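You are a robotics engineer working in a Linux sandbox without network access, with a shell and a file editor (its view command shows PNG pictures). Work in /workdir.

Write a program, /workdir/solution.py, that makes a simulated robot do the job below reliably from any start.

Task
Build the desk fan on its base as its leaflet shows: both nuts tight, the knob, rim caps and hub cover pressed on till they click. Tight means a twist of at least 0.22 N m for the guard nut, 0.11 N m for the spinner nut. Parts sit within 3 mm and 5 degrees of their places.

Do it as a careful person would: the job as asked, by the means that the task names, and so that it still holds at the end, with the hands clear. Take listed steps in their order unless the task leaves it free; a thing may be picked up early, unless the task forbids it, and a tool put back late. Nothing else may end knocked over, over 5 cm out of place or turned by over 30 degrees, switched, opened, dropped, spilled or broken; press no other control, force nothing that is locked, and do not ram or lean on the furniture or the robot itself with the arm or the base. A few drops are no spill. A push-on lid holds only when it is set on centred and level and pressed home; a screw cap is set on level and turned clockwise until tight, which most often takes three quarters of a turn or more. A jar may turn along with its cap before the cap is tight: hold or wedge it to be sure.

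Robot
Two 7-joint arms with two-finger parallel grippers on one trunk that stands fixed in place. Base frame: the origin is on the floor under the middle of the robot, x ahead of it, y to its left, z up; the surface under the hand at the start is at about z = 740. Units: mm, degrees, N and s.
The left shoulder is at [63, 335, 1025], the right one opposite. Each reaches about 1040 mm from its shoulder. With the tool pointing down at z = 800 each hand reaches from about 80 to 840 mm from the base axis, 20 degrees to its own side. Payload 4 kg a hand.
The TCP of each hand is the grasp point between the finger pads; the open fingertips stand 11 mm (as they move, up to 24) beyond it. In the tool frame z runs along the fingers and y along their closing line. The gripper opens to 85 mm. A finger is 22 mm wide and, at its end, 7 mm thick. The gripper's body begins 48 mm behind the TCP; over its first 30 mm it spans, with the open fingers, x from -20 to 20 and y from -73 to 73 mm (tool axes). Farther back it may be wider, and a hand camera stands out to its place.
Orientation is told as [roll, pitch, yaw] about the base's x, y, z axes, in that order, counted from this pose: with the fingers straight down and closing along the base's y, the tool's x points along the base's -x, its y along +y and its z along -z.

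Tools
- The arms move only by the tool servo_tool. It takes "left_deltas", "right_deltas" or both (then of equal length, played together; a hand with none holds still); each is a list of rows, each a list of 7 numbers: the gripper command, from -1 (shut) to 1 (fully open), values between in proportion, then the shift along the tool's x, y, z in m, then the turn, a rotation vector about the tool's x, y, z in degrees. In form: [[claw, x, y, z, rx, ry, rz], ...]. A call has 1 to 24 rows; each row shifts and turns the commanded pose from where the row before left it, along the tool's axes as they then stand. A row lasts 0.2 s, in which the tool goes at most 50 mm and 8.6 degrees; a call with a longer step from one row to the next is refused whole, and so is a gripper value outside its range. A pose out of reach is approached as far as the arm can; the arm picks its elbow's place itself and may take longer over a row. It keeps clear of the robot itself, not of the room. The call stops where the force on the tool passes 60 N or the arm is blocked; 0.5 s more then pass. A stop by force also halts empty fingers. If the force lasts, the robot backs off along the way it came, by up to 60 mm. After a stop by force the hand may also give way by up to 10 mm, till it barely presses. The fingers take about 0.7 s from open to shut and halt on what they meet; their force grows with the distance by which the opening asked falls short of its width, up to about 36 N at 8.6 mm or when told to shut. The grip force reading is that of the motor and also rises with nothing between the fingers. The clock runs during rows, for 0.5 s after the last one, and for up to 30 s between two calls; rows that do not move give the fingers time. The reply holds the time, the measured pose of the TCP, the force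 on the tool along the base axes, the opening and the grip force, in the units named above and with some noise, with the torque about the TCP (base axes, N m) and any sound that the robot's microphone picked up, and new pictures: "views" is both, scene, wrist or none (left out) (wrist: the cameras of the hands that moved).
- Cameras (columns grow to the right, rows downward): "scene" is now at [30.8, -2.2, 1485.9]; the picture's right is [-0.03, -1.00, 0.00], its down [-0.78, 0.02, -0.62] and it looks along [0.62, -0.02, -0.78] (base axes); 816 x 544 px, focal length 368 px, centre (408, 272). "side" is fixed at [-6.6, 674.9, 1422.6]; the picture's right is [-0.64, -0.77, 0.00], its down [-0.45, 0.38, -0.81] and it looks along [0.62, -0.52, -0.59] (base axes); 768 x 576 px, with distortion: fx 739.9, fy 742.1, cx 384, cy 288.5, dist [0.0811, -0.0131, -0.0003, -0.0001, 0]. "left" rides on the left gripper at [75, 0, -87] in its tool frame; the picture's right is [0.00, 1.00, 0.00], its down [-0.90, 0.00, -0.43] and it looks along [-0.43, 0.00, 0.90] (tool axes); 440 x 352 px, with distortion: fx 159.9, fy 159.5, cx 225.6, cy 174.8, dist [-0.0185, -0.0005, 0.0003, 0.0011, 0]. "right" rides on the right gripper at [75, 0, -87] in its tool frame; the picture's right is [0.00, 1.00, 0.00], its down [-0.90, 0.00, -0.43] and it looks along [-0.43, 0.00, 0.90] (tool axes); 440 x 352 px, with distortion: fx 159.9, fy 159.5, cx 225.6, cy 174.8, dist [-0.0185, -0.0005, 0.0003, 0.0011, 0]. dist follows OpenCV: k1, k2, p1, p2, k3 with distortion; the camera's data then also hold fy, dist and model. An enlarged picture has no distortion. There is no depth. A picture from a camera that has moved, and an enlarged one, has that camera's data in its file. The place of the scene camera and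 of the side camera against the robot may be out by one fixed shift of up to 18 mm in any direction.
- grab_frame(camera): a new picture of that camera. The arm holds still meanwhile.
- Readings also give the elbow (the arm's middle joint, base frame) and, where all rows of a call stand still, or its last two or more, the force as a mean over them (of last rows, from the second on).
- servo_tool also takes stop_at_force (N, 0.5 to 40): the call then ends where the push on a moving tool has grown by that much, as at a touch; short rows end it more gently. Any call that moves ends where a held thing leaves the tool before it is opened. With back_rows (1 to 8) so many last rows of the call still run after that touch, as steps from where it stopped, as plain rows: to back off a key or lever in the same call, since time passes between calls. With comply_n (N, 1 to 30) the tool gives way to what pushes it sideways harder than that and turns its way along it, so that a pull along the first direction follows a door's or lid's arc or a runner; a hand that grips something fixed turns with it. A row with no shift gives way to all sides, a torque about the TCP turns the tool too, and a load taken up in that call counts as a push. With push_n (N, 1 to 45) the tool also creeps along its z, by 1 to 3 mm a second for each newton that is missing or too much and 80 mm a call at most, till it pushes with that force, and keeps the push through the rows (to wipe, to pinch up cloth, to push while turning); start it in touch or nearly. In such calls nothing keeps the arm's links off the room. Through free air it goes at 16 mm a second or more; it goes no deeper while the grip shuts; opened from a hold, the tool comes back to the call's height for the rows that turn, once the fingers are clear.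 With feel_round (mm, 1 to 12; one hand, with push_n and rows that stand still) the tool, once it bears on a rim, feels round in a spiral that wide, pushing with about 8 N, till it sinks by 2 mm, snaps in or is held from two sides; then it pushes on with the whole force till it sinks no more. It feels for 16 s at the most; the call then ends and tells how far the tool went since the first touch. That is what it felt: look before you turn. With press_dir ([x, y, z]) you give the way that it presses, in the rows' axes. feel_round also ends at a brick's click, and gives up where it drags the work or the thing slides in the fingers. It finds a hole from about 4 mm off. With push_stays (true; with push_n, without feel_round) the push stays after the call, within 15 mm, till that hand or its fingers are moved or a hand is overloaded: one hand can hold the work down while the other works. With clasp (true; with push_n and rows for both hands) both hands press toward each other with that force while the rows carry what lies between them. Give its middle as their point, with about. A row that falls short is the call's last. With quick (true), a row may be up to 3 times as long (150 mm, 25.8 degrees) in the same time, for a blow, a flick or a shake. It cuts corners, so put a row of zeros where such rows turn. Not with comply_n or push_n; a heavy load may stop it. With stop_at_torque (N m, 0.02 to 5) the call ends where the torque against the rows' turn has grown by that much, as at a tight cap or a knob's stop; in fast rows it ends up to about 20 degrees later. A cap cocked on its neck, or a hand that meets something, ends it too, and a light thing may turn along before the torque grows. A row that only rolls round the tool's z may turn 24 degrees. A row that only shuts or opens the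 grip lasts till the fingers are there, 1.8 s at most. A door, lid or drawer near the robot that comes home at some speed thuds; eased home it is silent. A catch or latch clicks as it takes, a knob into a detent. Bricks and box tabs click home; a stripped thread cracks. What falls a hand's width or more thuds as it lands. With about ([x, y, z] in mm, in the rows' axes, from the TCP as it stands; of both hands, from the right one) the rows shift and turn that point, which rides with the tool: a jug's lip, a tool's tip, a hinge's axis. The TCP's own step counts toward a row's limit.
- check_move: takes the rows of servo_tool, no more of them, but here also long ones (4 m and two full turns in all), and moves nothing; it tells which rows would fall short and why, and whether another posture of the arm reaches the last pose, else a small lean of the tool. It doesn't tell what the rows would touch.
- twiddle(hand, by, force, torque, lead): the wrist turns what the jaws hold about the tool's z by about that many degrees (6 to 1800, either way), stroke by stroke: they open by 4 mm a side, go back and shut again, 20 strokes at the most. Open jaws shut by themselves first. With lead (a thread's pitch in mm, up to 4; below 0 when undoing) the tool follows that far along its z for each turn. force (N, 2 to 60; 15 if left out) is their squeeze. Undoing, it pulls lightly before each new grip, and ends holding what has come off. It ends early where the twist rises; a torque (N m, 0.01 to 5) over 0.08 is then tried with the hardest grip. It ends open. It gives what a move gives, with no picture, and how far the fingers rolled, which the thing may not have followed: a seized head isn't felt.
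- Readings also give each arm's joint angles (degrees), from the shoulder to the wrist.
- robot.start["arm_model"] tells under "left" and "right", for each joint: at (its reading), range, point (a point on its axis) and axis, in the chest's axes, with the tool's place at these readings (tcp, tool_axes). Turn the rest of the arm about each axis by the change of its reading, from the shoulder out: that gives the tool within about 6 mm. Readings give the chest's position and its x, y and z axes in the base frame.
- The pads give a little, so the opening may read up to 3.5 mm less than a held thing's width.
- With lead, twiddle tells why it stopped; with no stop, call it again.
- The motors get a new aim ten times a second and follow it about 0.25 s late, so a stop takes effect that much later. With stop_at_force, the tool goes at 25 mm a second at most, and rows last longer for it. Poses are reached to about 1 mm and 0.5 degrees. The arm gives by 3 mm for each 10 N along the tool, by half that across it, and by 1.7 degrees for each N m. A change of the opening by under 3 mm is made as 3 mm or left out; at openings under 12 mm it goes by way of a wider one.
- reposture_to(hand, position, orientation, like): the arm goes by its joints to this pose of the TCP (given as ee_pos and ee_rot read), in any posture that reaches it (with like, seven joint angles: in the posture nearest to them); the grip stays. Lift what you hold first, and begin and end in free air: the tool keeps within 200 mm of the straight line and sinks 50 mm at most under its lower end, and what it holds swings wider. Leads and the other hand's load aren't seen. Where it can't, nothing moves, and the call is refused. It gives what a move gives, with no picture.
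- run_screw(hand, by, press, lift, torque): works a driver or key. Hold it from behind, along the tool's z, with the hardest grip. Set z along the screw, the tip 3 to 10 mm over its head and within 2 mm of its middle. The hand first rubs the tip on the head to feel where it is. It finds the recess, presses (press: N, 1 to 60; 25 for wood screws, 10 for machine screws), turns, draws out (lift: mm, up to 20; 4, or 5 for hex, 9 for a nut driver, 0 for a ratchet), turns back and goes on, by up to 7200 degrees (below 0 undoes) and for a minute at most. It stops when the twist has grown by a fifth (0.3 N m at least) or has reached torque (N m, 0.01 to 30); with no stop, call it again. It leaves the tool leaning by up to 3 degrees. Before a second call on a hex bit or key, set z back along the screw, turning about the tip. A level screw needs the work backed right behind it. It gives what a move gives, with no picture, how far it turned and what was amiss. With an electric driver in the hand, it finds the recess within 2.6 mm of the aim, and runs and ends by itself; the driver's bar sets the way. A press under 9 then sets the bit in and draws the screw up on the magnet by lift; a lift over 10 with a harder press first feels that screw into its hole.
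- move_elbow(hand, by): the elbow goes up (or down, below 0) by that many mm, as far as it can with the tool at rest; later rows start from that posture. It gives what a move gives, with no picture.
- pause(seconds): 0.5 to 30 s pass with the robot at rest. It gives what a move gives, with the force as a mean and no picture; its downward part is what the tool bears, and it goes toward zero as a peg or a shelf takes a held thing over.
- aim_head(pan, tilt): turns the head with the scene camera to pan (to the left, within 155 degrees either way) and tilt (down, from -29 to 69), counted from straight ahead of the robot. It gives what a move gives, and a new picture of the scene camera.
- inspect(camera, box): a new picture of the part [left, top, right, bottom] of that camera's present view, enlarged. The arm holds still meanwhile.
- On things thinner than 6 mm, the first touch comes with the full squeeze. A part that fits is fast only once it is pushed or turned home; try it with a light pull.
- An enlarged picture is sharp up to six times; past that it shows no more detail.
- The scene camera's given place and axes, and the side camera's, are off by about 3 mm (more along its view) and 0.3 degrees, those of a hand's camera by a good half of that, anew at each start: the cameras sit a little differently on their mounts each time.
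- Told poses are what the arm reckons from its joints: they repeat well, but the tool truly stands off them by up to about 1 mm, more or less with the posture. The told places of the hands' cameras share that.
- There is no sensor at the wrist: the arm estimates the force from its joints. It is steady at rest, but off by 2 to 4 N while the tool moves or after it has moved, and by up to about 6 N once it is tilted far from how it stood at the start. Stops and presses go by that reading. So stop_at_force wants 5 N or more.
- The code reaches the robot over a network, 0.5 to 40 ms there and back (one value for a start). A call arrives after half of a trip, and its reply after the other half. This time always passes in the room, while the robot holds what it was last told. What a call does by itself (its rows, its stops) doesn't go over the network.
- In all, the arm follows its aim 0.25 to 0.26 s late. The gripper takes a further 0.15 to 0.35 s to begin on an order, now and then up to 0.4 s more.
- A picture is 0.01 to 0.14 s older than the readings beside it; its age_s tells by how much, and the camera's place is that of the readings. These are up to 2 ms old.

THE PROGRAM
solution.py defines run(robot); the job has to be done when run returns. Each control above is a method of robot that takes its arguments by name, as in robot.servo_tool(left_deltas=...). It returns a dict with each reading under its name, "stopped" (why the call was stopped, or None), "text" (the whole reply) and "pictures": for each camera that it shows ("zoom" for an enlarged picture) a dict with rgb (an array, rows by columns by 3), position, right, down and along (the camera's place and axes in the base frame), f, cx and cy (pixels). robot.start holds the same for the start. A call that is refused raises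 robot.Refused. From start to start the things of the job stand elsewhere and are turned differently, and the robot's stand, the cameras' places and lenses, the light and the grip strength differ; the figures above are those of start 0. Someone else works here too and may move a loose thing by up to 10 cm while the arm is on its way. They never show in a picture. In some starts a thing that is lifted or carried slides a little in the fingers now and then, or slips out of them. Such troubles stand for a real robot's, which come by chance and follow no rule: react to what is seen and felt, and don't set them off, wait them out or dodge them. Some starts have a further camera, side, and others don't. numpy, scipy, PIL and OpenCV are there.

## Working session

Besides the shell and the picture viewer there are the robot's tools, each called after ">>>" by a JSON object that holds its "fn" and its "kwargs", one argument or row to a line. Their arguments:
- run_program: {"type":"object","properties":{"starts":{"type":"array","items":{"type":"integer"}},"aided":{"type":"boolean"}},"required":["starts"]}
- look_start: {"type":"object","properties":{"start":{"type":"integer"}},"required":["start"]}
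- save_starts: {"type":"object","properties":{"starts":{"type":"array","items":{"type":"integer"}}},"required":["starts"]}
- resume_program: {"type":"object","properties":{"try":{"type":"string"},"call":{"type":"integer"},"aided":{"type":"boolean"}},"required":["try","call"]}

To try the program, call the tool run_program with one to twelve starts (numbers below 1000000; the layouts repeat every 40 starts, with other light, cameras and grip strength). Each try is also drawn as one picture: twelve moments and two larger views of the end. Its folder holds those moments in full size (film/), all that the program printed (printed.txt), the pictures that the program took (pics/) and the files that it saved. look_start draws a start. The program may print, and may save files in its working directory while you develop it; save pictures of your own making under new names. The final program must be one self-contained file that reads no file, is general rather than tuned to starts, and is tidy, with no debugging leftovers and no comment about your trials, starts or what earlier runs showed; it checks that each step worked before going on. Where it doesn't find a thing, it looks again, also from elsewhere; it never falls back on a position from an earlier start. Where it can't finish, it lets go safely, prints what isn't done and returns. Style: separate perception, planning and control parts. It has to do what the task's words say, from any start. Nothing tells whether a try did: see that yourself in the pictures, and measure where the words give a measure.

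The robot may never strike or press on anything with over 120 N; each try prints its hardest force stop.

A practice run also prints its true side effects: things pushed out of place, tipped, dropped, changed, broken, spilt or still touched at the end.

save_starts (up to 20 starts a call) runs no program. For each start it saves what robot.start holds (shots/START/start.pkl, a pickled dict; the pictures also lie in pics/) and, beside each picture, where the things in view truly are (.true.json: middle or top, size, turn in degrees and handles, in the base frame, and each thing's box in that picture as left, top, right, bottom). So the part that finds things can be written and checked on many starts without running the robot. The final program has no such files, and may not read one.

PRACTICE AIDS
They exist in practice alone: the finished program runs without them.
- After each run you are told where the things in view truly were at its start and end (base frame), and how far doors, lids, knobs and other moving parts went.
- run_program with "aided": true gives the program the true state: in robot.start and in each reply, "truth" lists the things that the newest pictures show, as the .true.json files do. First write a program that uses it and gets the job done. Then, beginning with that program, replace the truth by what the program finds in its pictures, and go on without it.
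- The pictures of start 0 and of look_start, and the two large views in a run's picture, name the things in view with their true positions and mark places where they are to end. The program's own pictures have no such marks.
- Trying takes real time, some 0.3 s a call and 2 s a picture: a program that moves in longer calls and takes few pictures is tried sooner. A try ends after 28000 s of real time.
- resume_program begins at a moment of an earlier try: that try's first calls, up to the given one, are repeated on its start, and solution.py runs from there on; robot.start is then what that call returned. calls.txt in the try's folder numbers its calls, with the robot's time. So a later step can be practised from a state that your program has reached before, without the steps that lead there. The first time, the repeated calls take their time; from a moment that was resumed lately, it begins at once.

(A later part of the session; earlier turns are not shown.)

```bash
cd /workdir && cat src/d_fit.py src/g_control.py
```

```text
# ============================================================================
# Perception, fine: fitting a part's outline to the edges in pictures
# ============================================================================

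BLUENESS = np.array([0, 0, 1, 1, -1, 0, 0])      # sign of blue minus red, by tone


def camera_pose(picture):
    u, _, vt = np.linalg.svd(np.stack([picture[k] for k in ("right", "down", "along")], 1))
    return Pose(picture["position"], u @ vt)


class View:
    """An undistorted picture, its camera, and the things that may hide a part in it."""

    def __init__(self, picture, mount, gains, screens=()):
        self.told = camera_pose(picture)
        self.pose = self.told @ mount
        self.f = picture["f"]
        self.centre = np.array([picture["cx"], picture["cy"]]) - 0.5
        self.rgb = cv2.GaussianBlur(picture["rgb"].astype(np.float32), (0, 0), 0.8)
        self.rgb *= np.float32(gains)
        self.size = np.array(self.rgb.shape[1::-1])
        self.screens = list(screens)
        self.cues = np.dstack([self.rgb.mean(2), self.rgb[..., 2] - self.rgb[..., 0]])

    def project(self, points):
        local = (points - self.pose.p) @ self.pose.R
        return local[..., :2] / np.maximum(local[..., 2:], 1.0) * self.f + self.centre

    def rays(self, pixels):
        flat = (pixels - self.centre) / self.f
        return unit(np.c_[flat, np.ones(len(flat))] @ self.pose.R.T)

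    def shows(self, pixels, margin=0):
        return ((pixels >= margin) & (pixels < self.size - 1 - margin)).all(-1)

    def mm_per_pixel(self, point):
        return max((point - self.pose.p) @ self.pose.R[:, 2], 30.0) / self.f

    def sample(self, image, pixels):
        pixels = pixels.astype(np.float32)
        return cv2.remap(image, pixels[..., 0], pixels[..., 1], cv2.INTER_LINEAR,
                         borderMode=cv2.BORDER_REPLICATE)

    def first_hit(self, pixels, things):
        """Distance to, and tone of, the nearest solid seen at each pixel."""
        rays = self.rays(pixels)
        depth, tone = np.full(len(rays), np.inf), np.full(len(rays), NOTHING)
        for solids, pose in things:
            eye, local = pose.inverse()(self.pose.p), rays @ pose.R
            for solid in solids:
                distance = solid.hit(eye, local)
                nearer = distance < depth
                depth[nearer], tone[nearer] = distance[nearer], solid.tone
        return depth, tone


class Outline:
    """The edge points of a part that a view should show, with the contrast across each."""

    def __init__(self, view, solids, pose, spacing=4.0):
        scale = view.mm_per_pixel(pose.p)
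        eye = pose.inverse()(view.pose.p)
        points, outward = [], []
        for solid in solids:
            if solid.sharp:
                for p, along, out, rounding in solid.outline(eye, scale * spacing):
                    across = unit(np.cross(along, p - eye))
                    across *= np.where((across * out).sum(1) < 0, -1, 1)[:, None]
                    points.append(p + rounding * across)
                    outward.append(across)
        points, outward = np.concatenate(points), np.concatenate(outward)
        pixels = view.project(pose(points))
        inside = view.shows(pixels, 3)
        points, outward, pixels = points[inside], outward[inside], pixels[inside]
        normals = unit(view.project(pose(points + 0.1 * outward)) - pixels)

        things = [(solids, pose)] + view.screens
        distance = np.linalg.norm(points - eye, axis=1)
        inner_depth, inner_tone = view.first_hit(pixels - 1.5 * normals, things)
        gap = max(1.5, 0.7 / scale)
        outer_depth, outer_tone = view.first_hit(pixels + gap * normals, things)
        sign = np.sign(BLUENESS[outer_tone] - BLUENESS[inner_tone])
        seen = ((inner_depth > distance - 8) & (inner_depth < distance + 8)
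                & (outer_depth > distance - 2) & (inner_tone != HAND) & (outer_tone != HAND))
        stands_out = (outer_depth > distance + 4) & ((inner_tone != NAVY) | (outer_tone != NAVY))
        keep = seen & ((inner_tone != outer_tone) | stands_out)
        self.view, self.points, self.normals = view, points[keep], normals[keep]
        self.sign = sign[keep]

    def _contrast(self, pixels, offsets, width):
        """The relative step across each edge, at several offsets along its normal."""
        spots = pixels[:, None] + offsets[None, :, None] * self.normals[:, None]
        step = width * self.normals[:, None]
        outer = self.view.sample(self.view.cues, spots + step)
        inner = self.view.sample(self.view.cues, spots - step)
        level = (outer[..., 0] + inner[..., 0]).mean(1, keepdims=True) / 2 + 20
        change = (outer - inner) / level[..., None]
        sign = self.sign[:, None]
        return np.where(sign != 0, sign * change[..., 1], np.abs(change[..., 0]))

    def score(self, pose, width=2.0):
        """How well the picture bears this pose out, from 0 to 1."""
        if not len(self.points):
            return 0.0
        contrast = self._contrast(self.view.project(pose(self.points)), np.zeros(1), width)
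        return float(np.clip(contrast / 0.25, -0.5, 1).mean())

    def find(self, pose, reach):
        """Offsets to the nearest strong edges along the normals, and which were found."""
        offsets = np.arange(-reach, reach + 0.01, 0.5)
        contrast = self._contrast(self.view.project(pose(self.points)), offsets, 1.2)
        best = (contrast * (1 - 0.4 * (offsets / reach) ** 2)).argmax(1)
        rows = np.arange(len(best))
        best = np.clip(best, 1, len(offsets) - 2)
        a, b, c = (contrast[rows, best + k] for k in (-1, 0, 1))
        found = (b > 0.05) & (b >= a - 0.02) & (b >= c - 0.02)
        fraction = np.clip(0.5 * (a - c) / np.minimum(a - 2 * b + c, -1e-6), -1, 1)
        return offsets[best] + 0.5 * fraction, np.where(found, np.minimum(b / 0.2, 1), 0)

    def slopes(self, pose):
        """How each edge moves along its normal, in pixels, as its point moves in the room."""
        view = self.view
        local = (pose(self.points) - view.pose.p) @ view.pose.R
        flat = local[:, :2] / local[:, 2:]
        slope = np.c_[self.normals, -(self.normals * flat).sum(1)] * view.f / local[:, 2:]
        return slope @ view.pose.R.T


class Fit:
    """A part's measured pose; support is the share of its outline found in place."""

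    def __init__(self, pose, support, count):
        self.pose, self.support, self.count = pose, support, count


def slide_to_fit(view, solids, pose, reach, turns=(0.0,)):
    """The best of many level shifts of up to reach, and of the given turns, of a pose."""
    scale = view.mm_per_pixel(pose.p)
    pitch = max(2.5 * scale, reach / 12)
    steps = np.arange(-reach, reach + 1e-6, pitch)
    shifts = np.array([(x, y, 0) for x in steps for y in steps if np.hypot(x, y) <= reach + pitch])
    best = (-1.0, pose)
    for angle in turns:
        turned = Pose(pose.p, pose.R @ turn(UP * angle))
        outline = Outline(view, solids, turned, spacing=8)
        if len(outline.points) < 8:
            continue
        spots = view.project(turned(outline.points)[:, None] + shifts)
        step = max(2.0, 0.7 * pitch / scale) * outline.normals[:, None]
        outer, inner = view.sample(view.cues, spots + step), view.sample(view.cues, spots - step)
        change = (outer - inner) / ((outer[..., :1] + inner[..., :1]) / 2 + 20)
        sign = outline.sign[:, None]
        contrast = np.where(sign != 0, sign * change[..., 1], 0.7 * np.abs(change[..., 0]))
        scores = np.clip(contrast / 0.4, -0.5, 1).mean(0)
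        if scores.max() > best[0]:
            best = (float(scores.max()), turned.shifted(shifts[scores.argmax()]))
    return best


def _weighted_edges(outline, pose, reach):
    """Offsets and weights of an outline's edges; a view counts as about 30 free points."""
    offsets, strength = outline.find(pose, reach)
    weights = strength / (1 + (offsets / (0.4 * reach)) ** 2) ** 2
    return offsets, weights * min(1.0, 30 / max(weights.sum(), 1e-6)) / 0.5 ** 2


def fit_pose(views, solids, pose, spread, reaches=(7, 5, 4, 3, 2.5, 2.5)):
    """Refines a pose. spread: how far it may be off in x, y, z and about these axes."""
    start, stiffness = pose, 1 / np.square(spread)
    for index, reach in enumerate(reaches):
        if index % 2 == 0:
            outlines = [Outline(view, solids, pose) for view in views]
            outlines = [o for o in outlines if len(o.points)]
        moved = np.r_[pose.p - start.p, rotvec_of(pose.R @ start.R.T)]
        matrix, vector = np.diag(stiffness), -stiffness * moved
        for outline in outlines:
            offsets, weights = _weighted_edges(outline, pose, reach)
            slope = outline.slopes(pose)
            rows = np.c_[slope, np.radians(np.cross(outline.points @ pose.R.T, slope))]
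            matrix += rows.T @ (rows * weights[:, None])
            vector += rows.T @ (weights * offsets)
        pose = pose.nudged(np.linalg.solve(matrix, vector))
    hits = [(np.abs(offsets) < 1.5) & (strength > 0)
            for offsets, strength in (o.find(pose, 3) for o in outlines)]
    hits = np.concatenate(hits) if hits else np.zeros(0)
    return Fit(pose, float(hits.mean()) if len(hits) else 0.0, len(hits))


def fit_mount(views, solids, pose, reaches=(9, 7, 5, 4, 3, 2.5, 2.5)):
    """How a hand's camera truly sits, from views of one upright part from several sides."""
    stiffness = 1 / np.square([50, 50, 0.3, 0.02, 0.02, 10, 1.5, 1.5, 1.5, 0.15, 0.15, 0.15])
    start, mount = pose, np.zeros(6)
    for reach in reaches:
        moved = np.r_[pose.p - start.p, rotvec_of(pose.R @ start.R.T), mount]
        matrix, vector = np.diag(stiffness), -stiffness * moved
        for view in views:
            view.pose = view.told @ Pose().nudged(mount)
            outline = Outline(view, solids, pose)
            if not len(outline.points):
                continue
            offsets, weights = _weighted_edges(outline, pose, reach)
            slope, points = outline.slopes(pose), pose(outline.points)
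            rows = np.c_[slope, np.radians(np.cross(points - pose.p, slope)), -slope @ view.told.R,
                         -np.radians(np.cross(points - view.pose.p, slope)) @ view.told.R]
            matrix += 0.1 * rows.T @ (rows * weights[:, None])
            vector += 0.1 * rows.T @ (weights * offsets)
        step = np.linalg.solve(matrix, vector)
        pose, mount = pose.nudged(step[:6]), mount + step[6:]
    return Pose().nudged(mount), pose


# ============================================================================
# Control: the robot's tools behind a small interface
# ============================================================================

ROW_SHIFT, ROW_TURN, ROW_ROLL, MAX_ROWS = 45.0, 8.0, 22.0, 24


class Trouble(Exception):
    """A step did not go as it should."""


def tool_pose(point, yaw, lean=0.0):
    """Fingers down, turned by yaw, then leant about their closing line."""
    return Pose(point, turn(UP * yaw) @ turn([0, lean, 0]) @ FINGERS_DOWN)


def yaw_and_tilt(tool):
    """Splits the tool's attitude into a yaw and a following turn about a level axis."""
    axis = np.cross(-UP, tool.R[:, 2])
    tilt = unit(axis) * np.degrees(np.arctan2(np.linalg.norm(axis), -tool.R[2, 2]))
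    return bearing((turn(-tilt) @ tool.R @ FINGERS_DOWN)[:, 0]), tilt


class Link:
    """The robot with its newest readings, and the sounds that it has heard."""

    def __init__(self, robot):
        self.robot, self.reading, self.sounds = robot, dict(robot.start), []

    def call(self, tool, **arguments):
        reply = getattr(self.robot, tool)(**arguments)
        self.reading.update(reply)
        self.sounds += [line for line in reply["text"].splitlines() if "sound" in line.lower()]
        return reply


class Camera:
    """One camera: takes enlarged pictures of places in the room."""

    def __init__(self, link, name):
        self.link, self.name = link, name
        self.whole = link.robot.start["pictures"][name]
        self.mount = Pose()
        self.gains = np.ones(3)

    def pose(self):
        return camera_pose(self.whole)

    def screens(self):
        return []

    def look(self, points=None, screens=()):
        """A view that just holds these points, or all that the camera sees."""
        size = np.array(self.whole["rgb"].shape[1::-1])
        low, high = np.zeros(2), size.astype(float)
        if points is not None:
            local = self.pose().inverse()(points)
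            pixels = (local[:, :2] / np.maximum(local[:, 2:], 10) * self.whole["f"]
                      + [self.whole["cx"], self.whole["cy"]])
            pixels = np.clip(pixels, 0, size)
            span = size * np.clip((np.ptp(pixels, axis=0) / size).max(), 1 / 6, 1)
            low = np.clip((pixels.min(0) + pixels.max(0) - span) / 2, 0, size - span)
            high = low + span
        box = [int(round(v)) for v in (*low, *high)]
        picture = self.link.call("inspect", camera=self.name, box=box)["pictures"]["zoom"]
        return View(picture, self.mount, self.gains, self.screens() + list(screens))


class HandCamera(Camera):

    def __init__(self, link, arm):
        super().__init__(link, arm.side)
        self.arm = arm
        self.in_tool = arm.pose.inverse() @ camera_pose(self.whole)

    def pose(self):
        return self.arm.pose @ self.in_tool

    def screens(self):
        return [(hand_solids(self.arm.opening), self.arm.pose)]


class Arm:
    """One arm: straight moves of its tool, its gripper, and its camera."""

    def __init__(self, link, side):
        self.link, self.side = link, side
        model = link.robot.start["arm_model"][side]
        self.shoulder = np.array(link.reading["chest position"]) + model["point"][1]
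        self.wrist_sense = -np.sign(np.dot(model["axis"][6], model["tool_axes"][2]))
        self.claw = 1.0
        self.aim = self.pose
        self.camera = HandCamera(link, self)

    def read(self, name):
        return np.array(self.link.reading[f"{self.side}_{name}"], float)

    @property
    def pose(self):
        attitude = Rotation.from_euler("xyz", self.read("ee_rot"), degrees=True).as_matrix()
        return Pose(self.read("ee_pos"), attitude @ FINGERS_DOWN)

    @property
    def opening(self):
        return float(self.read("gripper_width"))

    @property
    def force(self):
        return self.read("wrist_force")

    def _yaw_change(self, target):
        """The way round to the target's yaw that keeps the last joint within its range."""
        change = wrap(yaw_and_tilt(target)[0] - yaw_and_tilt(self.aim)[0])
        swing = wrap(bearing(target.p - self.shoulder) - bearing(self.aim.p - self.shoulder))
        if abs(change) < 10 and abs(swing) < 10:
            return change
        wrist = self.read("joint angles")[6]
        return min((change - 360, change, change + 360),
                   key=lambda c: abs(wrist + self.wrist_sense * (c - swing)))

    def rows_to(self, target, step=ROW_SHIFT):
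        start = self.aim
        (yaw, tilt), (_, end_tilt) = yaw_and_tilt(start), yaw_and_tilt(target)
        change = self._yaw_change(target)
        count = int(np.ceil(max(np.linalg.norm(target.p - start.p) / step, 1e-3,
                                (abs(change) + np.linalg.norm(end_tilt - tilt)) / ROW_TURN)))
        rows, before = [], start
        for share in np.arange(1, count + 1) / count:
            pose = Pose(start.p + share * (target.p - start.p),
                        turn(tilt + share * (end_tilt - tilt)) @ turn(UP * (yaw + share * change))
                        @ FINGERS_DOWN)
            change_in_tool = before.inverse() @ pose
            rows.append([self.claw, *(change_in_tool.p / 1000), *rotvec_of(change_in_tool.R)])
            before = pose
        return rows

    def play(self, rows, **options):
        """Runs rows; gives the reason for a stop, or None."""
        for first in range(0, len(rows), MAX_ROWS):
            batch = [[float(v) for v in row] for row in rows[first:first + MAX_ROWS]]
            reply = self.link.call("servo_tool", **{f"{self.side}_deltas": batch}, **options)
            for row in batch:
                self.aim = self.aim @ Pose(1000 * np.array(row[1:4]), turn(row[4:]))
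            if reply["stopped"] or options.keys() & {"push_n", "comply_n"}:
                self.aim = self.pose
            if reply["stopped"]:
                return reply["stopped"]
        return None

    def still(self, count=1):
        return [[self.claw, 0, 0, 0, 0, 0, 0]] * count

    def move(self, target, step=ROW_SHIFT):
        """A move through free air that has to arrive."""
        for _ in range(3):
            stopped = self.play(self.rows_to(target, step) + self.still())
            miss = self.pose.inverse() @ target
            if stopped:
                raise Trouble(f"the {self.side} arm was stopped: {stopped}")
            if np.linalg.norm(miss.p) < 2.0 and np.linalg.norm(rotvec_of(miss.R)) < 1.2:
                return
            self.aim = self.pose
        raise Trouble(f"the {self.side} arm does not reach {target.p.round()}")

    def feel(self, target, force=6.0, step=3.0):
        """Moves toward the target till something is touched; tells whether it was."""
        return self.play(self.rows_to(target, step), stop_at_force=force) is not None

    def grip(self, opening):
        self.claw = float(np.clip(opening / 42.5 - 1, -1, 1))
        self.play(self.still())
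```

```bash
cd /workdir && for f in tmp/dbg.py tmp/x.py tmp/ld.py tmp/geo.py tmp/lay.py tmp/mont.py tmp/e17.py; do echo "### $f"; cat $f; done
```

```text
### tmp/dbg.py


def overlay(view, solids, pose, name=None, scale=1.5):
    o=Outline(view,solids,pose)
    im=cv2.resize((255*np.clip(view.rgb[:,:,::-1]/255.,0,1)**0.7).astype(np.uint8),None,fx=scale,fy=scale,interpolation=cv2.INTER_CUBIC)
    if len(o.points):
        off,st=o.find(pose,3)
        for u,d,s in zip(view.project(pose(o.points)),off,st):
            cv2.circle(im,tuple(np.round(((u+.5)*scale-.5)*16).astype(int)),14,(0,255,0) if s>0 and abs(d)<1.5 else (0,0,255),-1,cv2.LINE_AA,4)
    if name: cv2.imwrite(name+'.png',im)
    return im
def show(p): return f"{p.p.round(2)} yaw {p.yaw:.2f} tilt {p.tilt:.2f}"
def truth(link,name):
    return [t for t in link.reading['truth'] if t['name']==name]
def around(pose,radius,z0,z1):
    return pose([heading(a)*radius+UP*z for a in range(0,360,30) for z in (z0,z1)])
### tmp/x.py
np.set_printoptions(suppress=True)
N=[0]
def ov(v,solids,pose,tag):
    N[0]+=1; overlay(v,solids,pose,f'o{N[0]:02d}_{tag}')
def tpose(link,name,k=0):
    t=truth(link,name)[k]
    if 'base' in name:
        yaw=t['yaw']-90; return Pose.level(np.r_[t['centre'][:2],740]-31*heading(yaw),yaw)
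    p=np.r_[t['centre'][:2],t['foot_top_z'][0]]
    if 'prop' in name: p=p-8*heading(t['yaw'])
    return Pose.level(p,t['yaw'])
def st(link,*names):
    print('   truth',[(t['name'],t['centre'],t['yaw'],t['tilt'],t['foot_top_z']) for t in link.reading['truth'] if t['name'] in names])
def rep(a,tag=''):
    t=a.link.reading['text'].splitlines()
    print(tag,'t',a.link.reading['clock'],'p',a.pose.p,'rot',a.read('ee_rot'),'F',a.force,'T',a.read('wrist_torque'),'w',a.opening,[l for l in t if not l.startswith(('left','right','chest','head','clock'))])
def travel(a,tool,z=950):
    if a.aim.p[2]<z-1: a.move(a.aim.shifted(UP*(z-a.aim.p[2])))
    a.move(Pose([tool.p[0],tool.p[1],max(z,tool.p[2])],tool.R))
    if tool.p[2]<z: a.move(tool)
def measure(a,part,pose,reach=4,spread=(3,3,.5,.05,.05,3),screens=(),solids=None,pts=None,turns=(0,)):
    solids=solids or part.solids
    v=a.camera.look(around(pose,part.radius+6,0,part.height) if pts is None else pts,screens)
    s,p=slide_to_fit(v,solids,pose,reach,turns); f=fit_pose([v],solids,p,spread)
    print('  fit',part.name,show(f.pose),round(s,2),round(f.support,2),f.count); ov(v,solids,f.pose,part.name.replace(' ','_')); return f.pose
def pick(a,part,pose,yaw,foot=2.5,width=None):
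    width=width or 2*part.radius
    travel(a,tool_pose(pose.p+UP*(part.height+50),yaw))
    pose=measure(a,part,pose)
    a.grip(width+14)
    a.move(tool_pose(pose.p+UP*(foot+fingertip(width)),yaw),step=15)
    a.grip(0); rep(a,'gripped')
    g=a.pose.inverse()@pose
    a.move(a.aim.shifted(UP*50),step=15)
    return inhand(a,part,g)
def inhand(a,part,g):
    p=measure(a,part,a.pose@g,2,(2,2,.7,2,2,2))
    g2=a.pose.inverse()@p; print('  grasp',g.p.round(2),'->',g2.p.round(2),rotvec_of(g2.R@g.R.T).round(2)); return g2
def tool_for(seat,g,yaw):
    t=seat@g.inverse(); d=wrap(yaw-yaw_and_tilt(t)[0]); return Pose(seat.p,turn(UP*d)@seat.R)@g.inverse()
def calibrate(a,base,yaws):
    views=[]
    for y in yaws:
        travel(a,tool_pose(base.p*[1,1,0]+UP*945,y))
        views.append(a.camera.look(around(base,45,100,150)))
        views.append(a.camera.look(base([[x,y,z] for x in (-66,128) for y in (-62,62) for z in (0,28)])))
    s,b=slide_to_fit(views[0],BASE.solids,base,5)
    a.camera.mount,b=fit_mount(views,BASE.solids,b); print('mount',a.camera.mount.p.round(2),rotvec_of(a.camera.mount.R).round(2),show(b)); return b
class Shim:
    """for resumed runs: merges the saved start with the resumed reply"""
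    def __init__(s,robot,n):
        import pickle
        s._r=robot; s.start=pickle.load(open(f'/workdir/shots/{n}/start.pkl','rb')); s.first=dict(s.start); s.now=robot.start
    def __getattr__(s,k): return getattr(s._r,k)
def resumed(robot,n):
    sh=Shim(robot,n); link=Link(sh); L=Arm(link,'left'); R=Arm(link,'right')
    link.reading.update(robot.start); link.call('pause',seconds=0.5)
    for a in (L,R):
        a.aim=a.pose; a.claw=-1.0 if a.read('grip_force')>10 else min(1.0,a.opening/42.5-1)
    return link,L,R
### tmp/ld.py
import pickle,sys,numpy as np,cv2
sys.path.insert(0,'/workdir/tmp')
from mont import montage
def data(n): return pickle.load(open(f'/workdir/runs/019_start{n}/data.pkl','rb'))
def src():
    import glob
    g={}
    exec(''.join(open(f).read() for f in sorted(glob.glob('/workdir/src/[a-y]_*.py')))+open('/workdir/tmp/dbg.py').read(),g)
    return g
import json,glob
def pics(run):
    out=[]
    for f in sorted(glob.glob(f'/workdir/runs/{run}/pics/*_zoom.json')):
        j=json.load(open(f)); out.append((f,j))
    return out
def load(f):
    j=json.load(open(f)); j=dict(j); j['rgb']=cv2.imread(f.replace('.json','.png'))[:,:,::-1].copy(); return j
### tmp/geo.py
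"""offline geometry measuring with unsigned colour edges"""
import sys; sys.path.insert(0,'/workdir/tmp')
exec(open('/workdir/src/a_head.py').read()); exec(open('/workdir/src/b_solids.py').read())
from tri import load
from mont import montage
from scipy.optimize import least_squares
class V:
    def __init__(s,path,cam='left'):
        d=load(path); s.rgb=d['rgb']; s.f=d['f']; s.c=np.array([d['cx'],d['cy']])-0.5; s.cam=cam
        M=np.stack([d['right'],d['down'],d['along']],1); U,_,Vt=np.linalg.svd(M)
        s.told=Pose(d['position'],U@Vt); s.pose=s.told
        s.img=cv2.GaussianBlur(np.log(s.rgb.astype(np.float32)+12),(0,0),0.7)
    def project(s,P):
        q=(P-s.pose.p)@s.pose.R; return q[:,:2]/q[:,2:]*s.f+s.c
    def rays(s,uv): return unit(np.c_[(uv-s.c)/s.f,np.ones(len(uv))]@s.pose.R.T)
def allpts(v,solids,pose,spacing,counts=None):
    eye=pose.inverse()(v.pose.p); P=[];T=[]
    k=0;cn=[]
    for s in solids:
        if not s.sharp: continue
        for p,t,o,b in s.outline(eye,spacing):
            n=unit(np.cross(t,p-eye)); n*=np.sign((n*o).sum(1))[:,None]
            p=p+b*n
            if counts is not None and counts[k]!=len(p):
                return None
            cn.append(len(p));k+=1
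            P.append(p);T.append(t)
    return np.concatenate(P),np.concatenate(T),eye,cn
def measure(v,solids,pose,spacing,rng,occ=None):
    P,T,eye,cn=allpts(v,solids,pose,spacing)
    d=np.linalg.norm(P-eye,axis=1); rays=(P-eye)/d[:,None]
    vis=np.min([s.hit(eye,rays) for s in solids],0)>d-3.0
    uv=v.project(pose(P)); t=unit(v.project(pose(P+0.1*T))-uv); n=np.c_[-t[:,1],t[:,0]]
    h,w=v.rgb.shape[:2]
    vis&=(uv>rng+2).all(1)&(uv[:,0]<w-rng-3)&(uv[:,1]<h-rng-3)
    ss=np.arange(-rng-1,rng+1.01,0.25)
    q=(uv[:,None]+ss[None,:,None]*n[:,None]).astype(np.float32)
    prof=cv2.remap(v.img,q[...,0],q[...,1],cv2.INTER_CUBIC)
    prof=np.exp(prof*0.7)
    g=np.linalg.norm(prof[:,8:]-prof[:,:-8],axis=2); k=g.argmax(1)
    gm=g.max(1)/prof.mean((1,2))
    vis&=(k>0)&(k<g.shape[1]-1)&(gm>0.12)
    return vis,uv+n*ss[4:-4][k][:,None],n,cn
def fit(views,model,params,free,spacing=1.5,rngs=(8,5,3,2,2),camfree=False,cams=None):
    """model(params)-> list of (solids,pose,[view idx])"""
    params=dict(params)
    for rng in rngs:
        def setcam(p):
            for j,v in enumerate(views):
                c=[p.get(f'{v.cam}{i}',0) for i in range(6)]
                v.pose=(v.told@Pose(c[:3],turn(c[3:]))).shifted([p.get(f'_{j}_{k}',0) for k in range(3)])
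        setcam(params)
        M=[]
        for j,(sol,pose,idx) in enumerate(model(params)):
            for i in idx: M.append((j,i,*measure(views[i],sol,pose,spacing,rng)))
        base=model(params)
        def res(x):
            p=dict(params); p.update(zip(free,x)); setcam(p); m=model(p); r=[]
            for j,i,vis,tgt,n,cn in M:
                P=pts_fixed(views[i],m[j][0],m[j][1],base[j][0],spacing)
                r.append(((views[i].project(m[j][1](P))-tgt)*n).sum(1)[vis])
            r.append(np.repeat([p[k]*(0.12 if k[-1] in '012' else 1.5) for k in free if k[:-1] in('left','right')]+[p[k]*0.6 for k in free if k[0]=='_'],150))
            return np.concatenate(r)
        o=least_squares(res,[params.get(k,0) for k in free],loss='cauchy',f_scale=max(0.5,rng/4),diff_step=None,max_nfev=8)
        params.update(zip(free,o.x)); setcam(params)
    print('rms',np.sqrt(np.median(o.fun**2)).round(2),len(o.fun),{k:round(float(params[k]),2) for k in free if k[0]!='_'},'view offs',np.round([np.linalg.norm([params.get(f'_{j}_{k}',0) for k in range(3)]) for j in range(len(views))],1))
    return params
import builtins
_counts=[]
def pts_fixed(v,solids,pose,ref,spacing):
    # keep the sample counts of the reference solids
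    global _ring,_line
    eye=pose.inverse()(v.pose.p)
    cn=[len(p) for s in ref if s.sharp for p,_,_,_ in s.outline(eye,spacing)] if False else None
    return allpts(v,solids,pose,spacing)[0]
def _ring(radius,spacing):
    count=int(spacing)
    a=np.arange(count)*2*np.pi/count; o=np.stack([np.cos(a),np.sin(a),0*a],1); return o,np.cross(UP,o)
def _line(a,b,outward,rounding,spacing):
    count=int(spacing/6); p=a+np.outer((np.arange(count)+.5)/count,b-a)
    return p,np.tile(unit(b-a),(count,1)),np.tile(outward,(count,1)),rounding
def draw(views,model,params,out,spacing=72,cols=3,scale=1.45,only=None):
    ims=[]
    for i,v in enumerate(views):
        if only and i not in only: continue
        c=[params.get(f'{v.cam}{k}',0) for k in range(6)]; v.pose=(v.told@Pose(c[:3],turn(c[3:]))).shifted([params.get(f'_{i}_{k}',0) for k in range(3)])
        im=cv2.resize((255*(v.rgb[:,:,::-1]/255.)**0.7).astype(np.uint8),None,fx=scale,fy=scale,interpolation=cv2.INTER_CUBIC)
        for sol,pose,idx in model(params):
            if i not in idx: continue
            P,T,eye,_=allpts(v,sol,pose,spacing); d=np.linalg.norm(P-eye,axis=1)
            vis=np.min([s.hit(eye,(P-eye)/d[:,None]) for s in sol],0)>d-3
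            for u in v.project(pose(P))[vis]:
                cv2.circle(im,tuple(np.round(((u+.5)*scale-.5)*16).astype(int)),12,(0,0,255),-1,cv2.LINE_AA,4)
        ims.append(im)
    montage(ims,out,cols,1.0)

P4='runs/004_start0/pics/%03d_zoom'; P5='runs/005_start0/pics/%03d_zoom'
def vo(views): return [f'_{j}_{k}' for j in range(len(views)) for k in range(3)]
def cm(h): return [f'{h}{i}' for i in range(6)]
### tmp/lay.py
import json,glob,numpy as np,cv2
def things(n):
    out={}
    for f in sorted(glob.glob(f'/workdir/shots/{n}/pics/*.true.json')):
        for t in json.load(open(f))['things']:
            out[(t['name'],tuple(t.get('centre',t.get('top',[0]))))]=t
    return list(out.values())
if __name__=="__main__":
    ims=[]
    S=0.27
    for n in range(40):
        im=np.full((230,330,3),255,np.uint8)
        P=lambda x,y:(int(165-y*S),int(225-(x-200)*S))
        for t in things(n):
            if 'centre' not in t or 'size' not in t: continue
            c=t['centre']; s=t['size']; a=np.radians(t.get('yaw',0))
            ex=np.array([np.cos(a),np.sin(a)]); ey=np.array([-ex[1],ex[0]])
            nm=t['name']
            col=(0,0,255) if 'base' in nm else (90,90,90) if 'tray' in nm else (200,80,0) if any(k in nm for k in('guard','nut','cap','knob','cover','prop')) else (0,160,0)
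            if col==(200,80,0): cv2.circle(im,P(*c[:2]),max(2,int(max(s[:2])/2*S)),col,1)
            else: cv2.polylines(im,[np.array([P(*(np.array(c[:2])+i*ex*s[0]/2+j*ey*s[1]/2)) for i,j in((1,1),(1,-1),(-1,-1),(-1,1))])],True,col,1)
            if 'base' in nm:
                sh=np.array(c[:2])+31*ey; cv2.circle(im,P(*sh),3,col,-1)
        cv2.circle(im,P(63,335),int(590*S),(0,200,200),1); cv2.circle(im,P(63,-335),int(680*S),(200,0,200),1)
        cv2.putText(im,str(n),(3,14),0,.5,(0,0,0),1); im[:,-1]=0; im[-1]=0
        ims.append(im)
    cv2.imwrite('/workdir/tmp/m.png',np.vstack([np.hstack(ims[i:i+5]) for i in range(0,40,5)]))
### tmp/mont.py
import cv2, numpy as np, sys
def montage(files, out, cols=3, scale=1.0, labels=None):
    ims=[]
    for i,f in enumerate(files):
        im=cv2.imread(f) if isinstance(f,str) else f.copy()
        im=cv2.resize(im,None,fx=scale,fy=scale,interpolation=cv2.INTER_AREA if scale<1 else cv2.INTER_CUBIC)
        cv2.putText(im,str(labels[i]) if labels else (f[-22:] if isinstance(f,str) else str(i)),(4,16),0,0.5,(0,255,255),1)
        ims.append(im)
    h=max(i.shape[0] for i in ims); w=max(i.shape[1] for i in ims)
    rows=(len(ims)+cols-1)//cols
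    M=np.zeros((rows*h,cols*w,3),np.uint8)
    for k,im in enumerate(ims):
        M[(k//cols)*h:(k//cols)*h+im.shape[0],(k%cols)*w:(k%cols)*w+im.shape[1]]=im
    cv2.imwrite(out,M)
if __name__=="__main__":
    montage(sys.argv[4:],sys.argv[1],int(sys.argv[2]),float(sys.argv[3]))
### tmp/e17.py
def run(robot):
    import pickle
    link=Link(robot); L=Arm(link,'left'); R=Arm(link,'right')
    out={'start':{k:v for k,v in robot.start.items() if k not in('pictures',)}}
    def snap(name,cam,box):
        r=link.call('inspect',camera=cam,box=box); out[name]=dict(pic=r['pictures']['zoom'],reading={k:v for k,v in link.reading.items() if k!='pictures'})
    def fingers(a,name):
        w=a.opening/2+12; tip=fingertip(a.opening)
        local=a.camera.in_tool.inverse()([[x,y,z] for x in(-14,14) for y in(-w,w) for z in(tip+4,tip-36)])
        c=a.camera.whole; px=local[:,:2]/local[:,2:]*c['f']+[c['cx'],c['cy']]
        size=np.array([440,352]); span=size*np.clip((np.ptp(px,axis=0)/size).max(),1/6,1); low=np.clip((px.min(0)+px.max(0)-span)/2,0,size-span)
        snap(name,a.side,[int(round(v)) for v in(*low,*(low+span))])
    for a in (L,R): fingers(a,'f85_'+a.side)
    for row in ([1,0.04,0,0,0,0,22],[1,0,0,0.04,0,0,22]):
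        try: print(row,robot.check_move(left_deltas=[row])['text'][:200])
        except robot.Refused as e: print('refused',e)
    rows={}
    for a,s in((L,1),(R,-1)):
        a.claw=40/42.5-1
        rows[a.side]=a.rows_to(tool_pose([330,s*480,1050],s*60))
    n=max(map(len,rows.values()))+1
    for i in range(0,n,24):
        link.call('servo_tool',**{k+'_deltas':[[float(x) for x in r] for r in (v+[[L.claw,0,0,0,0,0,0]]*n)[i:min(n,i+24)]] for k,v in rows.items()})
    print(link.reading['head pan, tilt'],link.reading['left_joint angles'],link.reading['right_joint angles'],L.pose.p,R.pose.p)
    for a in (L,R): fingers(a,'f40_'+a.side)
    r=link.call('aim_head',pan=0,tilt=53); c=r['pictures']['scene']; out['scene']=dict(pic=c)
    local=camera_pose(c).inverse()([[x,y,z] for x in(250,880) for y in(-620,620) for z in (740,)]); px=local[:,:2]/local[:,2:]*c['f']+[c['cx'],c['cy']]
    size=np.array([816,544]); span=size*np.clip((np.ptp(px,axis=0)/size).max(),1/6,1); low=np.clip((px.min(0)+px.max(0)-span)/2,0,size-span)
    snap('over','scene',[int(round(v)) for v in(*low,*(low+span))])
    try:
        r=link.call('servo_tool',left_deltas=[[L.claw,0.02,0,0,0,0,-22]]); print('roll+shift ok')
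    except robot.Refused as e: print('refused',e)
    pickle.dump(out,open('data.pkl','wb'))
```

```bash
cd /workdir && for f in tmp/e7.py tmp/e11.py tmp/e14.py tmp/e15.py tmp/e16.py tmp/g2.py tmp/g4.py; do echo "### $f"; cat $f; done
```

```text
### tmp/e7.py
def run(robot):
    link=Link(robot); L=Arm(link,'left'); R=Arm(link,'right')
    base=tpose(link,'desk fan base'); knob=tpose(link,'fan speed knob'); pg=tpose(link,'pegged fan guard'); gn=tpose(link,'guard nut')
    R.move(tool_pose([350,-450,1050],-110))
    L.move(tool_pose([500,250,1000],60))
    base=calibrate(L,base,(20,110,200))
    L.grip(50); travel(L,tool_pose(base.p+UP*128.5,110)); L.grip(0); a0=L.aim
    L.move(a0.shifted(UP*8),step=4); sh=np.array([480-base.p[0],-20,0]); L.move(a0.shifted(sh+UP*8),step=15); L.move(a0.shifted(sh),step=3); L.grip(50); base=base.shifted(sh)
    L.move(L.aim.shifted(UP*80))
    base=measure(L,BASE,base,pts=base([[x,y,z] for x in (-66,128) for y in (-62,62) for z in (0,28)]))
    # knob
    g=pick(L,KNOB,knob,60)
    yaw=base.yaw+180+20
    seat=base@Pose(SPINDLE+UP*40)
    travel(L,tool_for(seat.shifted(UP*30),g,yaw))
    g=inhand(L,KNOB,g)
    b2=measure(L,BASE,base,1,screens=[(KNOB.solids,L.pose@g)],pts=around(seat,40,-12,0))
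    L.move(tool_for(seat.shifted(UP*3),g,yaw),step=10); rep(L,'above'); print((L.pose@g).p-seat.p)
    for F in (6,10,20,30):
        s=L.play(L.rows_to(tool_for(seat.shifted(-UP*15),g,yaw),1.5),stop_at_force=F); rep(L,f'push{F}'); print('  knob z',base.inverse()((L.pose@g).p).round(1)); st(link,'fan speed knob')
        if link.sounds: break
    L.grip(45); L.move(L.aim.shifted(UP*50)); measure(L,KNOB,seat.shifted(-UP*11),3,(3,3,3,1,1,1)); st(link,'fan speed knob','desk fan base')
    # guard
    travel(L,tool_pose(pg.p+UP*130,90)); pg=measure(L,REAR_GUARD,pg,turns=(-2,0,2))
    d=pg.yaw+90*round((90-pg.yaw)/90)
    yaw=d
    L.grip(24); L.move(tool_pose(pg.p+heading(d+90)*79.3+UP*(80),yaw)); L.move(tool_pose(pg.p+heading(d+90)*79.3+UP*(21+24.4),yaw),step=10)
    L.grip(0); rep(L,'gripped'); g=L.pose.inverse()@pg
    L.move(L.aim.shifted(UP*60),step=15); rep(L,'lifted'); g=inhand(L,REAR_GUARD,g); st(link,'pegged fan guard')
    seat=base@Pose(UP*100)
    def tf(seat):
        k=round((yaw-yaw_and_tilt(seat@g.inverse())[0])/90); return seat@Pose.level((0,0,0),90*k)@g.inverse()
    travel(L,tf(seat.shifted(UP*70)),960); g=inhand(L,REAR_GUARD,g)
    L.move(tf(seat.shifted(UP*25)),step=12);
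    g=inhand(L,REAR_GUARD,g); b2=measure(L,BASE,base,1,screens=[(REAR_GUARD.solids,L.pose@g)],pts=around(seat,40,0,40))
    L.move(tf(seat.shifted(UP*6)),step=8); rep(L,'above'); print(show(seat.inverse()@L.pose@g))
    L.play(L.rows_to(tf(seat.shifted(-UP*4)),1),stop_at_force=5); rep(L,'down'); print(show(seat.inverse()@L.pose@g))
    L.grip(24); L.move(L.aim.shifted(UP*60),step=15); p=measure(L,REAR_GUARD,seat,2,(2,2,3,2,2,3)); print(show(seat.inverse()@p)); st(link,'pegged fan guard','desk fan base')
    # nut
    g=pick(L,GUARD_NUT,gn,90)
    seat=base@Pose(UP*118)
    travel(L,tool_for(seat.shifted(UP*50),g,90),960); g=inhand(L,GUARD_NUT,g)
    L.move(tool_for(seat.shifted(UP*3),g,90),step=12); rep(L,'above'); print((L.pose@g).p-seat.p)
    L.play(L.rows_to(tool_for(seat.shifted(-UP*16),g,90),1.5),stop_at_force=6); rep(L,'down'); print(base.inverse()((L.pose@g).p).round(1)); L.camera.look(around(seat,40,-12,10)); st(link,'guard nut')
### tmp/e11.py
def tz(link,a,n=6):
    v=[]
    for i in range(n):
        link.call('pause',seconds=0.5); v.append(a.read('wrist_torque')[2])
    print('   tz',np.round(v,2),'mean',round(np.mean(v),3)); return np.mean(v)
def run(robot):
    link,L,R=resumed(robot,0)
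    L.camera.mount=Pose().nudged(np.array([-0.64,-0.67,0.29,-0.04,-0.04,-0.01]))
    seat=Pose.level((479.5,42.5,840),-171.5)
    r=link.call('twiddle',hand='left',by=720,lead=1.0); rep(L,'twiddle'); print( r['stopped'])
    L.camera.look(around(seat,40,-12,10)); st(link,'guard nut','desk fan base')
    L.aim=L.pose; L.claw=66/42.5-1
    L.move(tool_pose([479.5,42.5,L.pose.p[2]],110))
    L.grip(0); t0=tz(link,L)
    s=L.play(L.still(3)+[[-1,0,0,0,0,0,2]]*21,push_n=15,stop_at_torque=0.4); rep(L,'tight'); tz(link,L)
    L.camera.look(around(seat,40,-12,10)); st(link,'guard nut','desk fan base')
    L.grip(66); tz(link,L)
    L.move(L.aim.shifted(UP*90))
    L.camera.look(around(seat,40,-12,10)); st(link,'guard nut','desk fan base')
    L.move(tool_pose([400,400,1000],90))
    # prop
    pr=tpose(link,'fan propeller') if truth(link,'fan propeller') else None
    if pr is None:
        link.call('grab_frame',camera='scene'); pr=tpose(link,'fan propeller')
    g=pick(R,PROPELLER,pr,-90,foot=15.5)
    s2=seat.shifted(UP*57)
    travel(R,tool_for(s2.shifted(UP*25),g,-90),980); g=inhand(R,PROPELLER,g)
    R.move(tool_for(s2.shifted(UP*3),g,-90),step=12); rep(R,'above')
    R.play(R.rows_to(tool_for(s2.shifted(-UP*42),g,-90),2),stop_at_force=6); rep(R,'down'); print(seat.inverse()((R.pose@g).p).round(1)); R.camera.look(around(seat,40,0,60)); st(link,'fan propeller')
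    R.grip(56); R.move(R.aim.shifted(UP*60),step=15); R.camera.look(around(seat,80,0,60)); st(link,'fan propeller','desk fan base')
    R.move(tool_pose([400,-350,1000],-90))
    link.call('grab_frame',camera='scene'); sn=tpose(link,'spinner nut')
    g=pick(L,SPINNER,sn,90)
    travel(L,tool_for(s2.shifted(UP*25),g,90),980); g=inhand(L,SPINNER,g)
    L.move(tool_for(s2.shifted(UP*3),g,90),step=12); rep(L,'above')
    L.play(L.rows_to(tool_for(s2.shifted(-UP*14),g,90),1.5),stop_at_force=6); rep(L,'down'); print(seat.inverse()((L.pose@g).p).round(1)); L.camera.look(around(seat,40,0,60)); st(link,'fan propeller','spinner nut')
    r=link.call('twiddle',hand='left',by=360,lead=1.0); rep(L,'twiddle'); print( r['stopped'])
    L.camera.look(around(seat,80,0,60)); st(link,'fan propeller','spinner nut','desk fan base')
### tmp/e14.py
def run(robot):
    link,L,R=resumed(robot,0)
    seat=Pose.level((479,41,840),-183)
    base=seat.shifted(-UP*100)
    L.grip(36); L.move(tool_pose([479,41,912.5],200))
    # right hand presses on the plate from its own side
    spot=base([70,46,28]); out=-90
    R.grip(0)
    t=tool_pose(spot,out,0)
    t=Pose(spot,turn([45,0,0])@tool_pose(spot,-90).R); print('z axis',t.R[:,2],'x',t.R[:,0])
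    t=t@Pose((0,0,-25))
    R.move(t@Pose((0,0,-120))); R.move(t@Pose((0,0,-20)))
    R.play(R.rows_to(t@Pose((0,0,-20))@Pose(t.R.T@[0,0,-25]),3),stop_at_force=6); rep(R,'touch')
    R.move(R.aim.shifted(UP*3))
    R.play(R.rows_to(R.aim.shifted(-UP*8),1.5)); rep(R,'press'); R.play(R.still(3)); rep(R,'press')
    link.call('grab_frame',camera='side')
    L.grip(0)
    for k in range(14):
        s=L.play([[-1,0,0,0,0,0,5]]+L.still(6))
        t=link.reading['text'].splitlines()
        print(k,L.read('ee_rot'),L.pose.p,L.force,L.read('wrist_torque'),R.force,[l for l in t if not l.startswith(('left','right','chest','head','clock'))])
        if k%2==1: L.camera.look(around(seat,80,0,60)); st(link,'fan propeller','spinner nut','desk fan base')
### tmp/e15.py
def run(robot):
    link,L,R=resumed(robot,0)
    L.camera.mount=Pose().nudged(np.array([-0.64,-0.67,0.29,-0.04,-0.04,-0.01]))
    seat=Pose.level((479,41,840),-184)
    L.grip(40); L.move(L.aim.shifted(UP*80)); L.move(tool_pose([400,350,1000],90))
    R.move(R.aim@Pose((0,0,-120))); R.move(tool_pose([400,-150,1000],-90)); R.grip(85)
    travel(R,tool_pose(seat.p+UP*130,-90),980)
    seat=measure(R,REAR_GUARD,seat,2,(2,2,3,.3,.3,3),turns=(-1,0,1))
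    dm=Pose.level((640,-323,744),-91)
    travel(R,tool_pose(dm.p+UP*130,-90),980); dm=measure(R,DOME,dm,turns=(-2,0,2))
    R.grip(44); R.move(tool_pose(dm.p+UP*60,-90),step=15); R.grip(0); rep(R,'gripped'); g=R.pose.inverse()@dm
    R.move(R.aim.shifted(UP*50),step=15); g=inhand(R,DOME,g); st(link,'domed fan guard')
    def tf(s):
        k=round(wrap(-90-yaw_and_tilt(s@g.inverse())[0])/90); return s@Pose.level((0,0,0),90*k)@g.inverse()
    seat=Pose.level(np.r_[seat.p[:2],840],seat.yaw)
    travel(R,tf(seat.shifted(UP*85)),1000); g=inhand(R,DOME,g)
    R.move(tf(seat.shifted(UP*56)),step=12); rep(R,'above'); print(show(seat.inverse()@R.pose@g))
    R.play(R.rows_to(tf(seat.shifted(UP*31)),2),stop_at_force=6); rep(R,'down'); print(show(seat.inverse()@R.pose@g))
    R.camera.look(around(seat,100,0,60)); st(link,'domed fan guard','pegged fan guard')
    R.grip(44); R.move(R.aim.shifted(UP*60),step=15); p=measure(R,DOME,seat.shifted(UP*36),2,(2,2,3,2,2,3)); print(show(seat.inverse()@p)); st(link,'domed fan guard','desk fan base')
    # hub cover
    hc=Pose.level((711,-127,744))
    g=pick(R,HUB_COVER,hc,-60,foot=4)
    s2=seat.shifted(UP*83)
    travel(R,tool_for(s2.shifted(UP*25),g,-90),1000); g=inhand(R,HUB_COVER,g)
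    R.move(tool_for(s2.shifted(UP*3),g,-90),step=12); rep(R,'above')
    R.play(R.rows_to(tool_for(s2.shifted(-UP*18),g,-90),2),stop_at_force=6); rep(R,'down'); print(seat.inverse()((R.pose@g).p).round(1)); R.camera.look(around(s2,40,-20,20)); st(link,'hub cover')
    for F in (8,14,20,28):
        R.play(R.still(6),push_n=F); rep(R,f'push {F}'); print([k for k in link.reading if 'sound' in k or 'hear' in k]); R.camera.look(around(s2,40,-20,20)); st(link,'hub cover')
    R.grip(58); R.move(R.aim.shifted(UP*40),step=15); R.grip(0)
    R.play(R.rows_to(R.aim.shifted(-UP*40),4),stop_at_force=6); rep(R,'touch')
    for F in (30,45):
        R.play(R.still(6),push_n=F); rep(R,f'push {F}');  R.camera.look(around(s2,40,-20,20)); st(link,'hub cover')
    R.move(R.aim.shifted(UP*60),step=15); R.move(tool_pose([400,-350,1020],-90))
    link.call('inspect',camera='scene',box=[300,220,450,320])
### tmp/e16.py
def run(robot):
    link,L,R=resumed(robot,0)
    L.camera.mount=Pose().nudged(np.array([-0.64,-0.67,0.29,-0.04,-0.04,-0.01]))
    seat=Pose.level((479.3,41,876),-184)
    travel(L,tool_pose(seat.p+UP*110,90),1000)
    seat=measure(L,DOME,seat,2,(2,2,3,.3,.3,3),screens=[(HUB_COVER.solids,seat.shifted(UP*34))])
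    for (x,y),ang in (((502,223),45),((495,273),135)):
        a=seat.yaw+ang
        peg=seat.p+heading(a)*90+UP*16
        yaw=(a+180+20)%360-20   # camera outward
        if yaw>270: yaw-=180
        out=1 if abs(wrap(yaw+180-a))<90 else -1
        cp=Pose.level((x,y,744))
        travel(L,tool_pose(cp.p+UP*65,90),960); cp=measure(L,RIM_CAP,cp)
        L.grip(30); t=tool_pose(cp.p+UP*(3+24.7),90)@Pose((4*out,0,0)); L.move(t,step=15); L.grip(0); rep(L,'gripped')
        g=L.pose.inverse()@Pose.level(np.r_[cp.p[:2],745.5]); L.move(L.aim.shifted(UP*50),step=15)
        def ih(g):
            p=measure(L,RIM_CAP,L.pose@g,2,(2,2,.7,.2,.2,2)); g=L.pose.inverse()@p; print(g.p); return g
        g=ih(g)
        s2=Pose.level(peg)
        travel(L,tool_for(s2.shifted(UP*22),g,yaw),980); g=ih(g)
        measure(L,DOME,seat,1,(1,1,.3,.05,.05,.3),screens=[(RIM_CAP.solids,L.pose@g)],pts=around(s2,25,-16,0))
        L.move(tool_for(s2.shifted(UP*3),g,yaw),step=10); rep(L,'above')
        L.play(L.rows_to(tool_for(s2.shifted(-UP*13),g,yaw),2),stop_at_force=8); rep(L,'down'); print(s2.inverse()((L.pose@g).p).round(1)); L.camera.look(around(s2,30,-20,20)); st(link,'rim cap')
        for F in (8,14,20,28,40):
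            L.play(L.still(4),push_n=F); rep(L,f'push {F}'); L.camera.look(around(s2,30,-20,20)); st(link,'rim cap')
            if 'heard' in link.reading['text']: break
        L.grip(27); L.move(L.aim.shifted(UP*50),step=15); L.camera.look(around(s2,30,-20,20)); st(link,'rim cap','desk fan base')
### tmp/g2.py
exec(open('/workdir/tmp/geo.py').read())
views=[V(P4%i) for i in (30,35,40)]+[V(P5%i) for i in (45,52,59,66)]
def model(p):
    s=[Tube(NAVY,p['ro'],p['r0'],p['r1'],bore=p['ri'])]
    w=(p['fo']-p['fi'])/2; m=(p['fo']+p['fi'])/2
    for k in range(4):
        s.append(Block(NAVY,(w,p['fo']),0,p['fh'],at=heading(90*k)*m,yaw=90*k,corner=0))
        a=45+90*k
        s.append(Block(NAVY,((p['to']-p['ro']+1)/2,p['tw']),p['t0'],p['r1'],at=heading(a)*(p['to']+p['ro']-1)/2,yaw=a,rounding=.5))
        s.append(Tube(NAVY,p['pr'],p['r1']-2,p['pz'],at=heading(a)*p['pR'],rounding=2))
    s+=[Wire(NAVY,p['w1'],p['z1'],0.9),Wire(NAVY,p['w2'],p['z2'],0.9)]
    return [(s,Pose.level([p['x'],p['y'],744],p['yaw']),range(len(views)))]
p=dict(x=622.8,y=308.3,yaw=-81.6,ro=81,ri=77.5,r0=18,r1=36,fo=30,fi=18.6,fh=4,to=98,tw=7.7,t0=30,pr=3,pz=52,pR=90,w1=47,z1=2,w2=64,z2=2,left0=-0.5,left1=0,left2=0)
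import sys
if len(sys.argv)>1:
  p=fit(views,model,p,["x","y","yaw"]+vo(views),96,(3,2))
  p=fit(views,model,p,[k for k in p if k[0]!='_']+vo(views),96,(2,2,1.5))
draw(views,model,p,'tmp/m2.png',96,only=[0,2,3,4,5,6])
### tmp/g4.py
exec(open('/workdir/tmp/geo.py').read())
ims=[]
for name,vs,p in [
 ('gn',[V(P4%i) for i in (45,49,54)]+[V(P5%73)],dict(x=656,y=454.4,r=22.6,h=13,b=14,e=0.5)),
 ('sn',[V(P4%i) for i in (59,63)]+[V(P5%80)],dict(x=586.3,y=444,r=12.6,h=15,b=0,e=1.5)),
 ('cap',[V(P4%i) for i in (68,72)]+[V(P5%87)],dict(x=502,y=224,r=7.5,h=15,b=0,e=1.5)),
 ('knob',[V(P4%i) for i in (77,81)]+[V(P5%94)],dict(x=474,y=430,r=13.6,h=16,b=0,e=1.5)),
 ('hub',[V(P4%i,'right') for i in (116,120)]+[V(P5%156,'right')],dict(x=711,y=-126,r=21,h=17,b=0,e=1.5)),
 ('prop',[V(P4%i,'right') for i in (87,92,97)]+[V(P5%i,'right') for i in (101,108,115)],dict(x=544,y=-164,r=19,h=26,b=3.2,e=0.5))]:
    p.update(left0=-.5,right0=.4,right1=.5)
    model=lambda p:[([Tube(NAVY,p['r'],0,p['h'],bore=p['b'],rounding=p['e'])],Pose([p['x'],p['y'],744]),range(len(vs)))]
    if name=='prop':
        from tri import onz
        d=load(P5%108); c=onz(d,(215/.9,(1111-948)/.9),770); print(c); p['x'],p['y']=c[:2]
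    p=fit(vs,model,p,['x','y']+vo(vs),96,(12,8,5))
    print(name); p=fit(vs,model,p,['x','y','r','h']+(['b'] if p['b'] else [])+vo(vs),96,(4,3,2))
    draw(vs,model,p,f'tmp/o_{name}.png',96,only=[len(vs)-1],cols=1); ims.append(f'tmp/o_{name}.png')
montage(ims,'tmp/m.png',3,1)
# blade outline
from tri import tri
a,b,c,d,e=[load(x) for x in (P5%101,P5%108,P4%87,P4%92,P4%97)]
m=lambda x,y,x0,y0,s:((x-x0)/s,(y-y0)/s)
for pa,pb in [((1648,721),(94,1042)),((1706,723),(140,1047)),((1673,825),(91,1162)),((1724,821),(138,1158)),((1634,750),(72,1092)),((1952,708),(327,1029)),((1796,717),(208,1011)),((1809,756),(219,1066)),((1860,664),(259,962))]:
    q=tri([(a,m(*pa,1584,632,.9)),(b,m(*pb,0,948,.9))])-[p['x'],p['y'],744]; print(np.hypot(*q[:2]).round(1),round(bearing(q),1),q[2].round(1))
```

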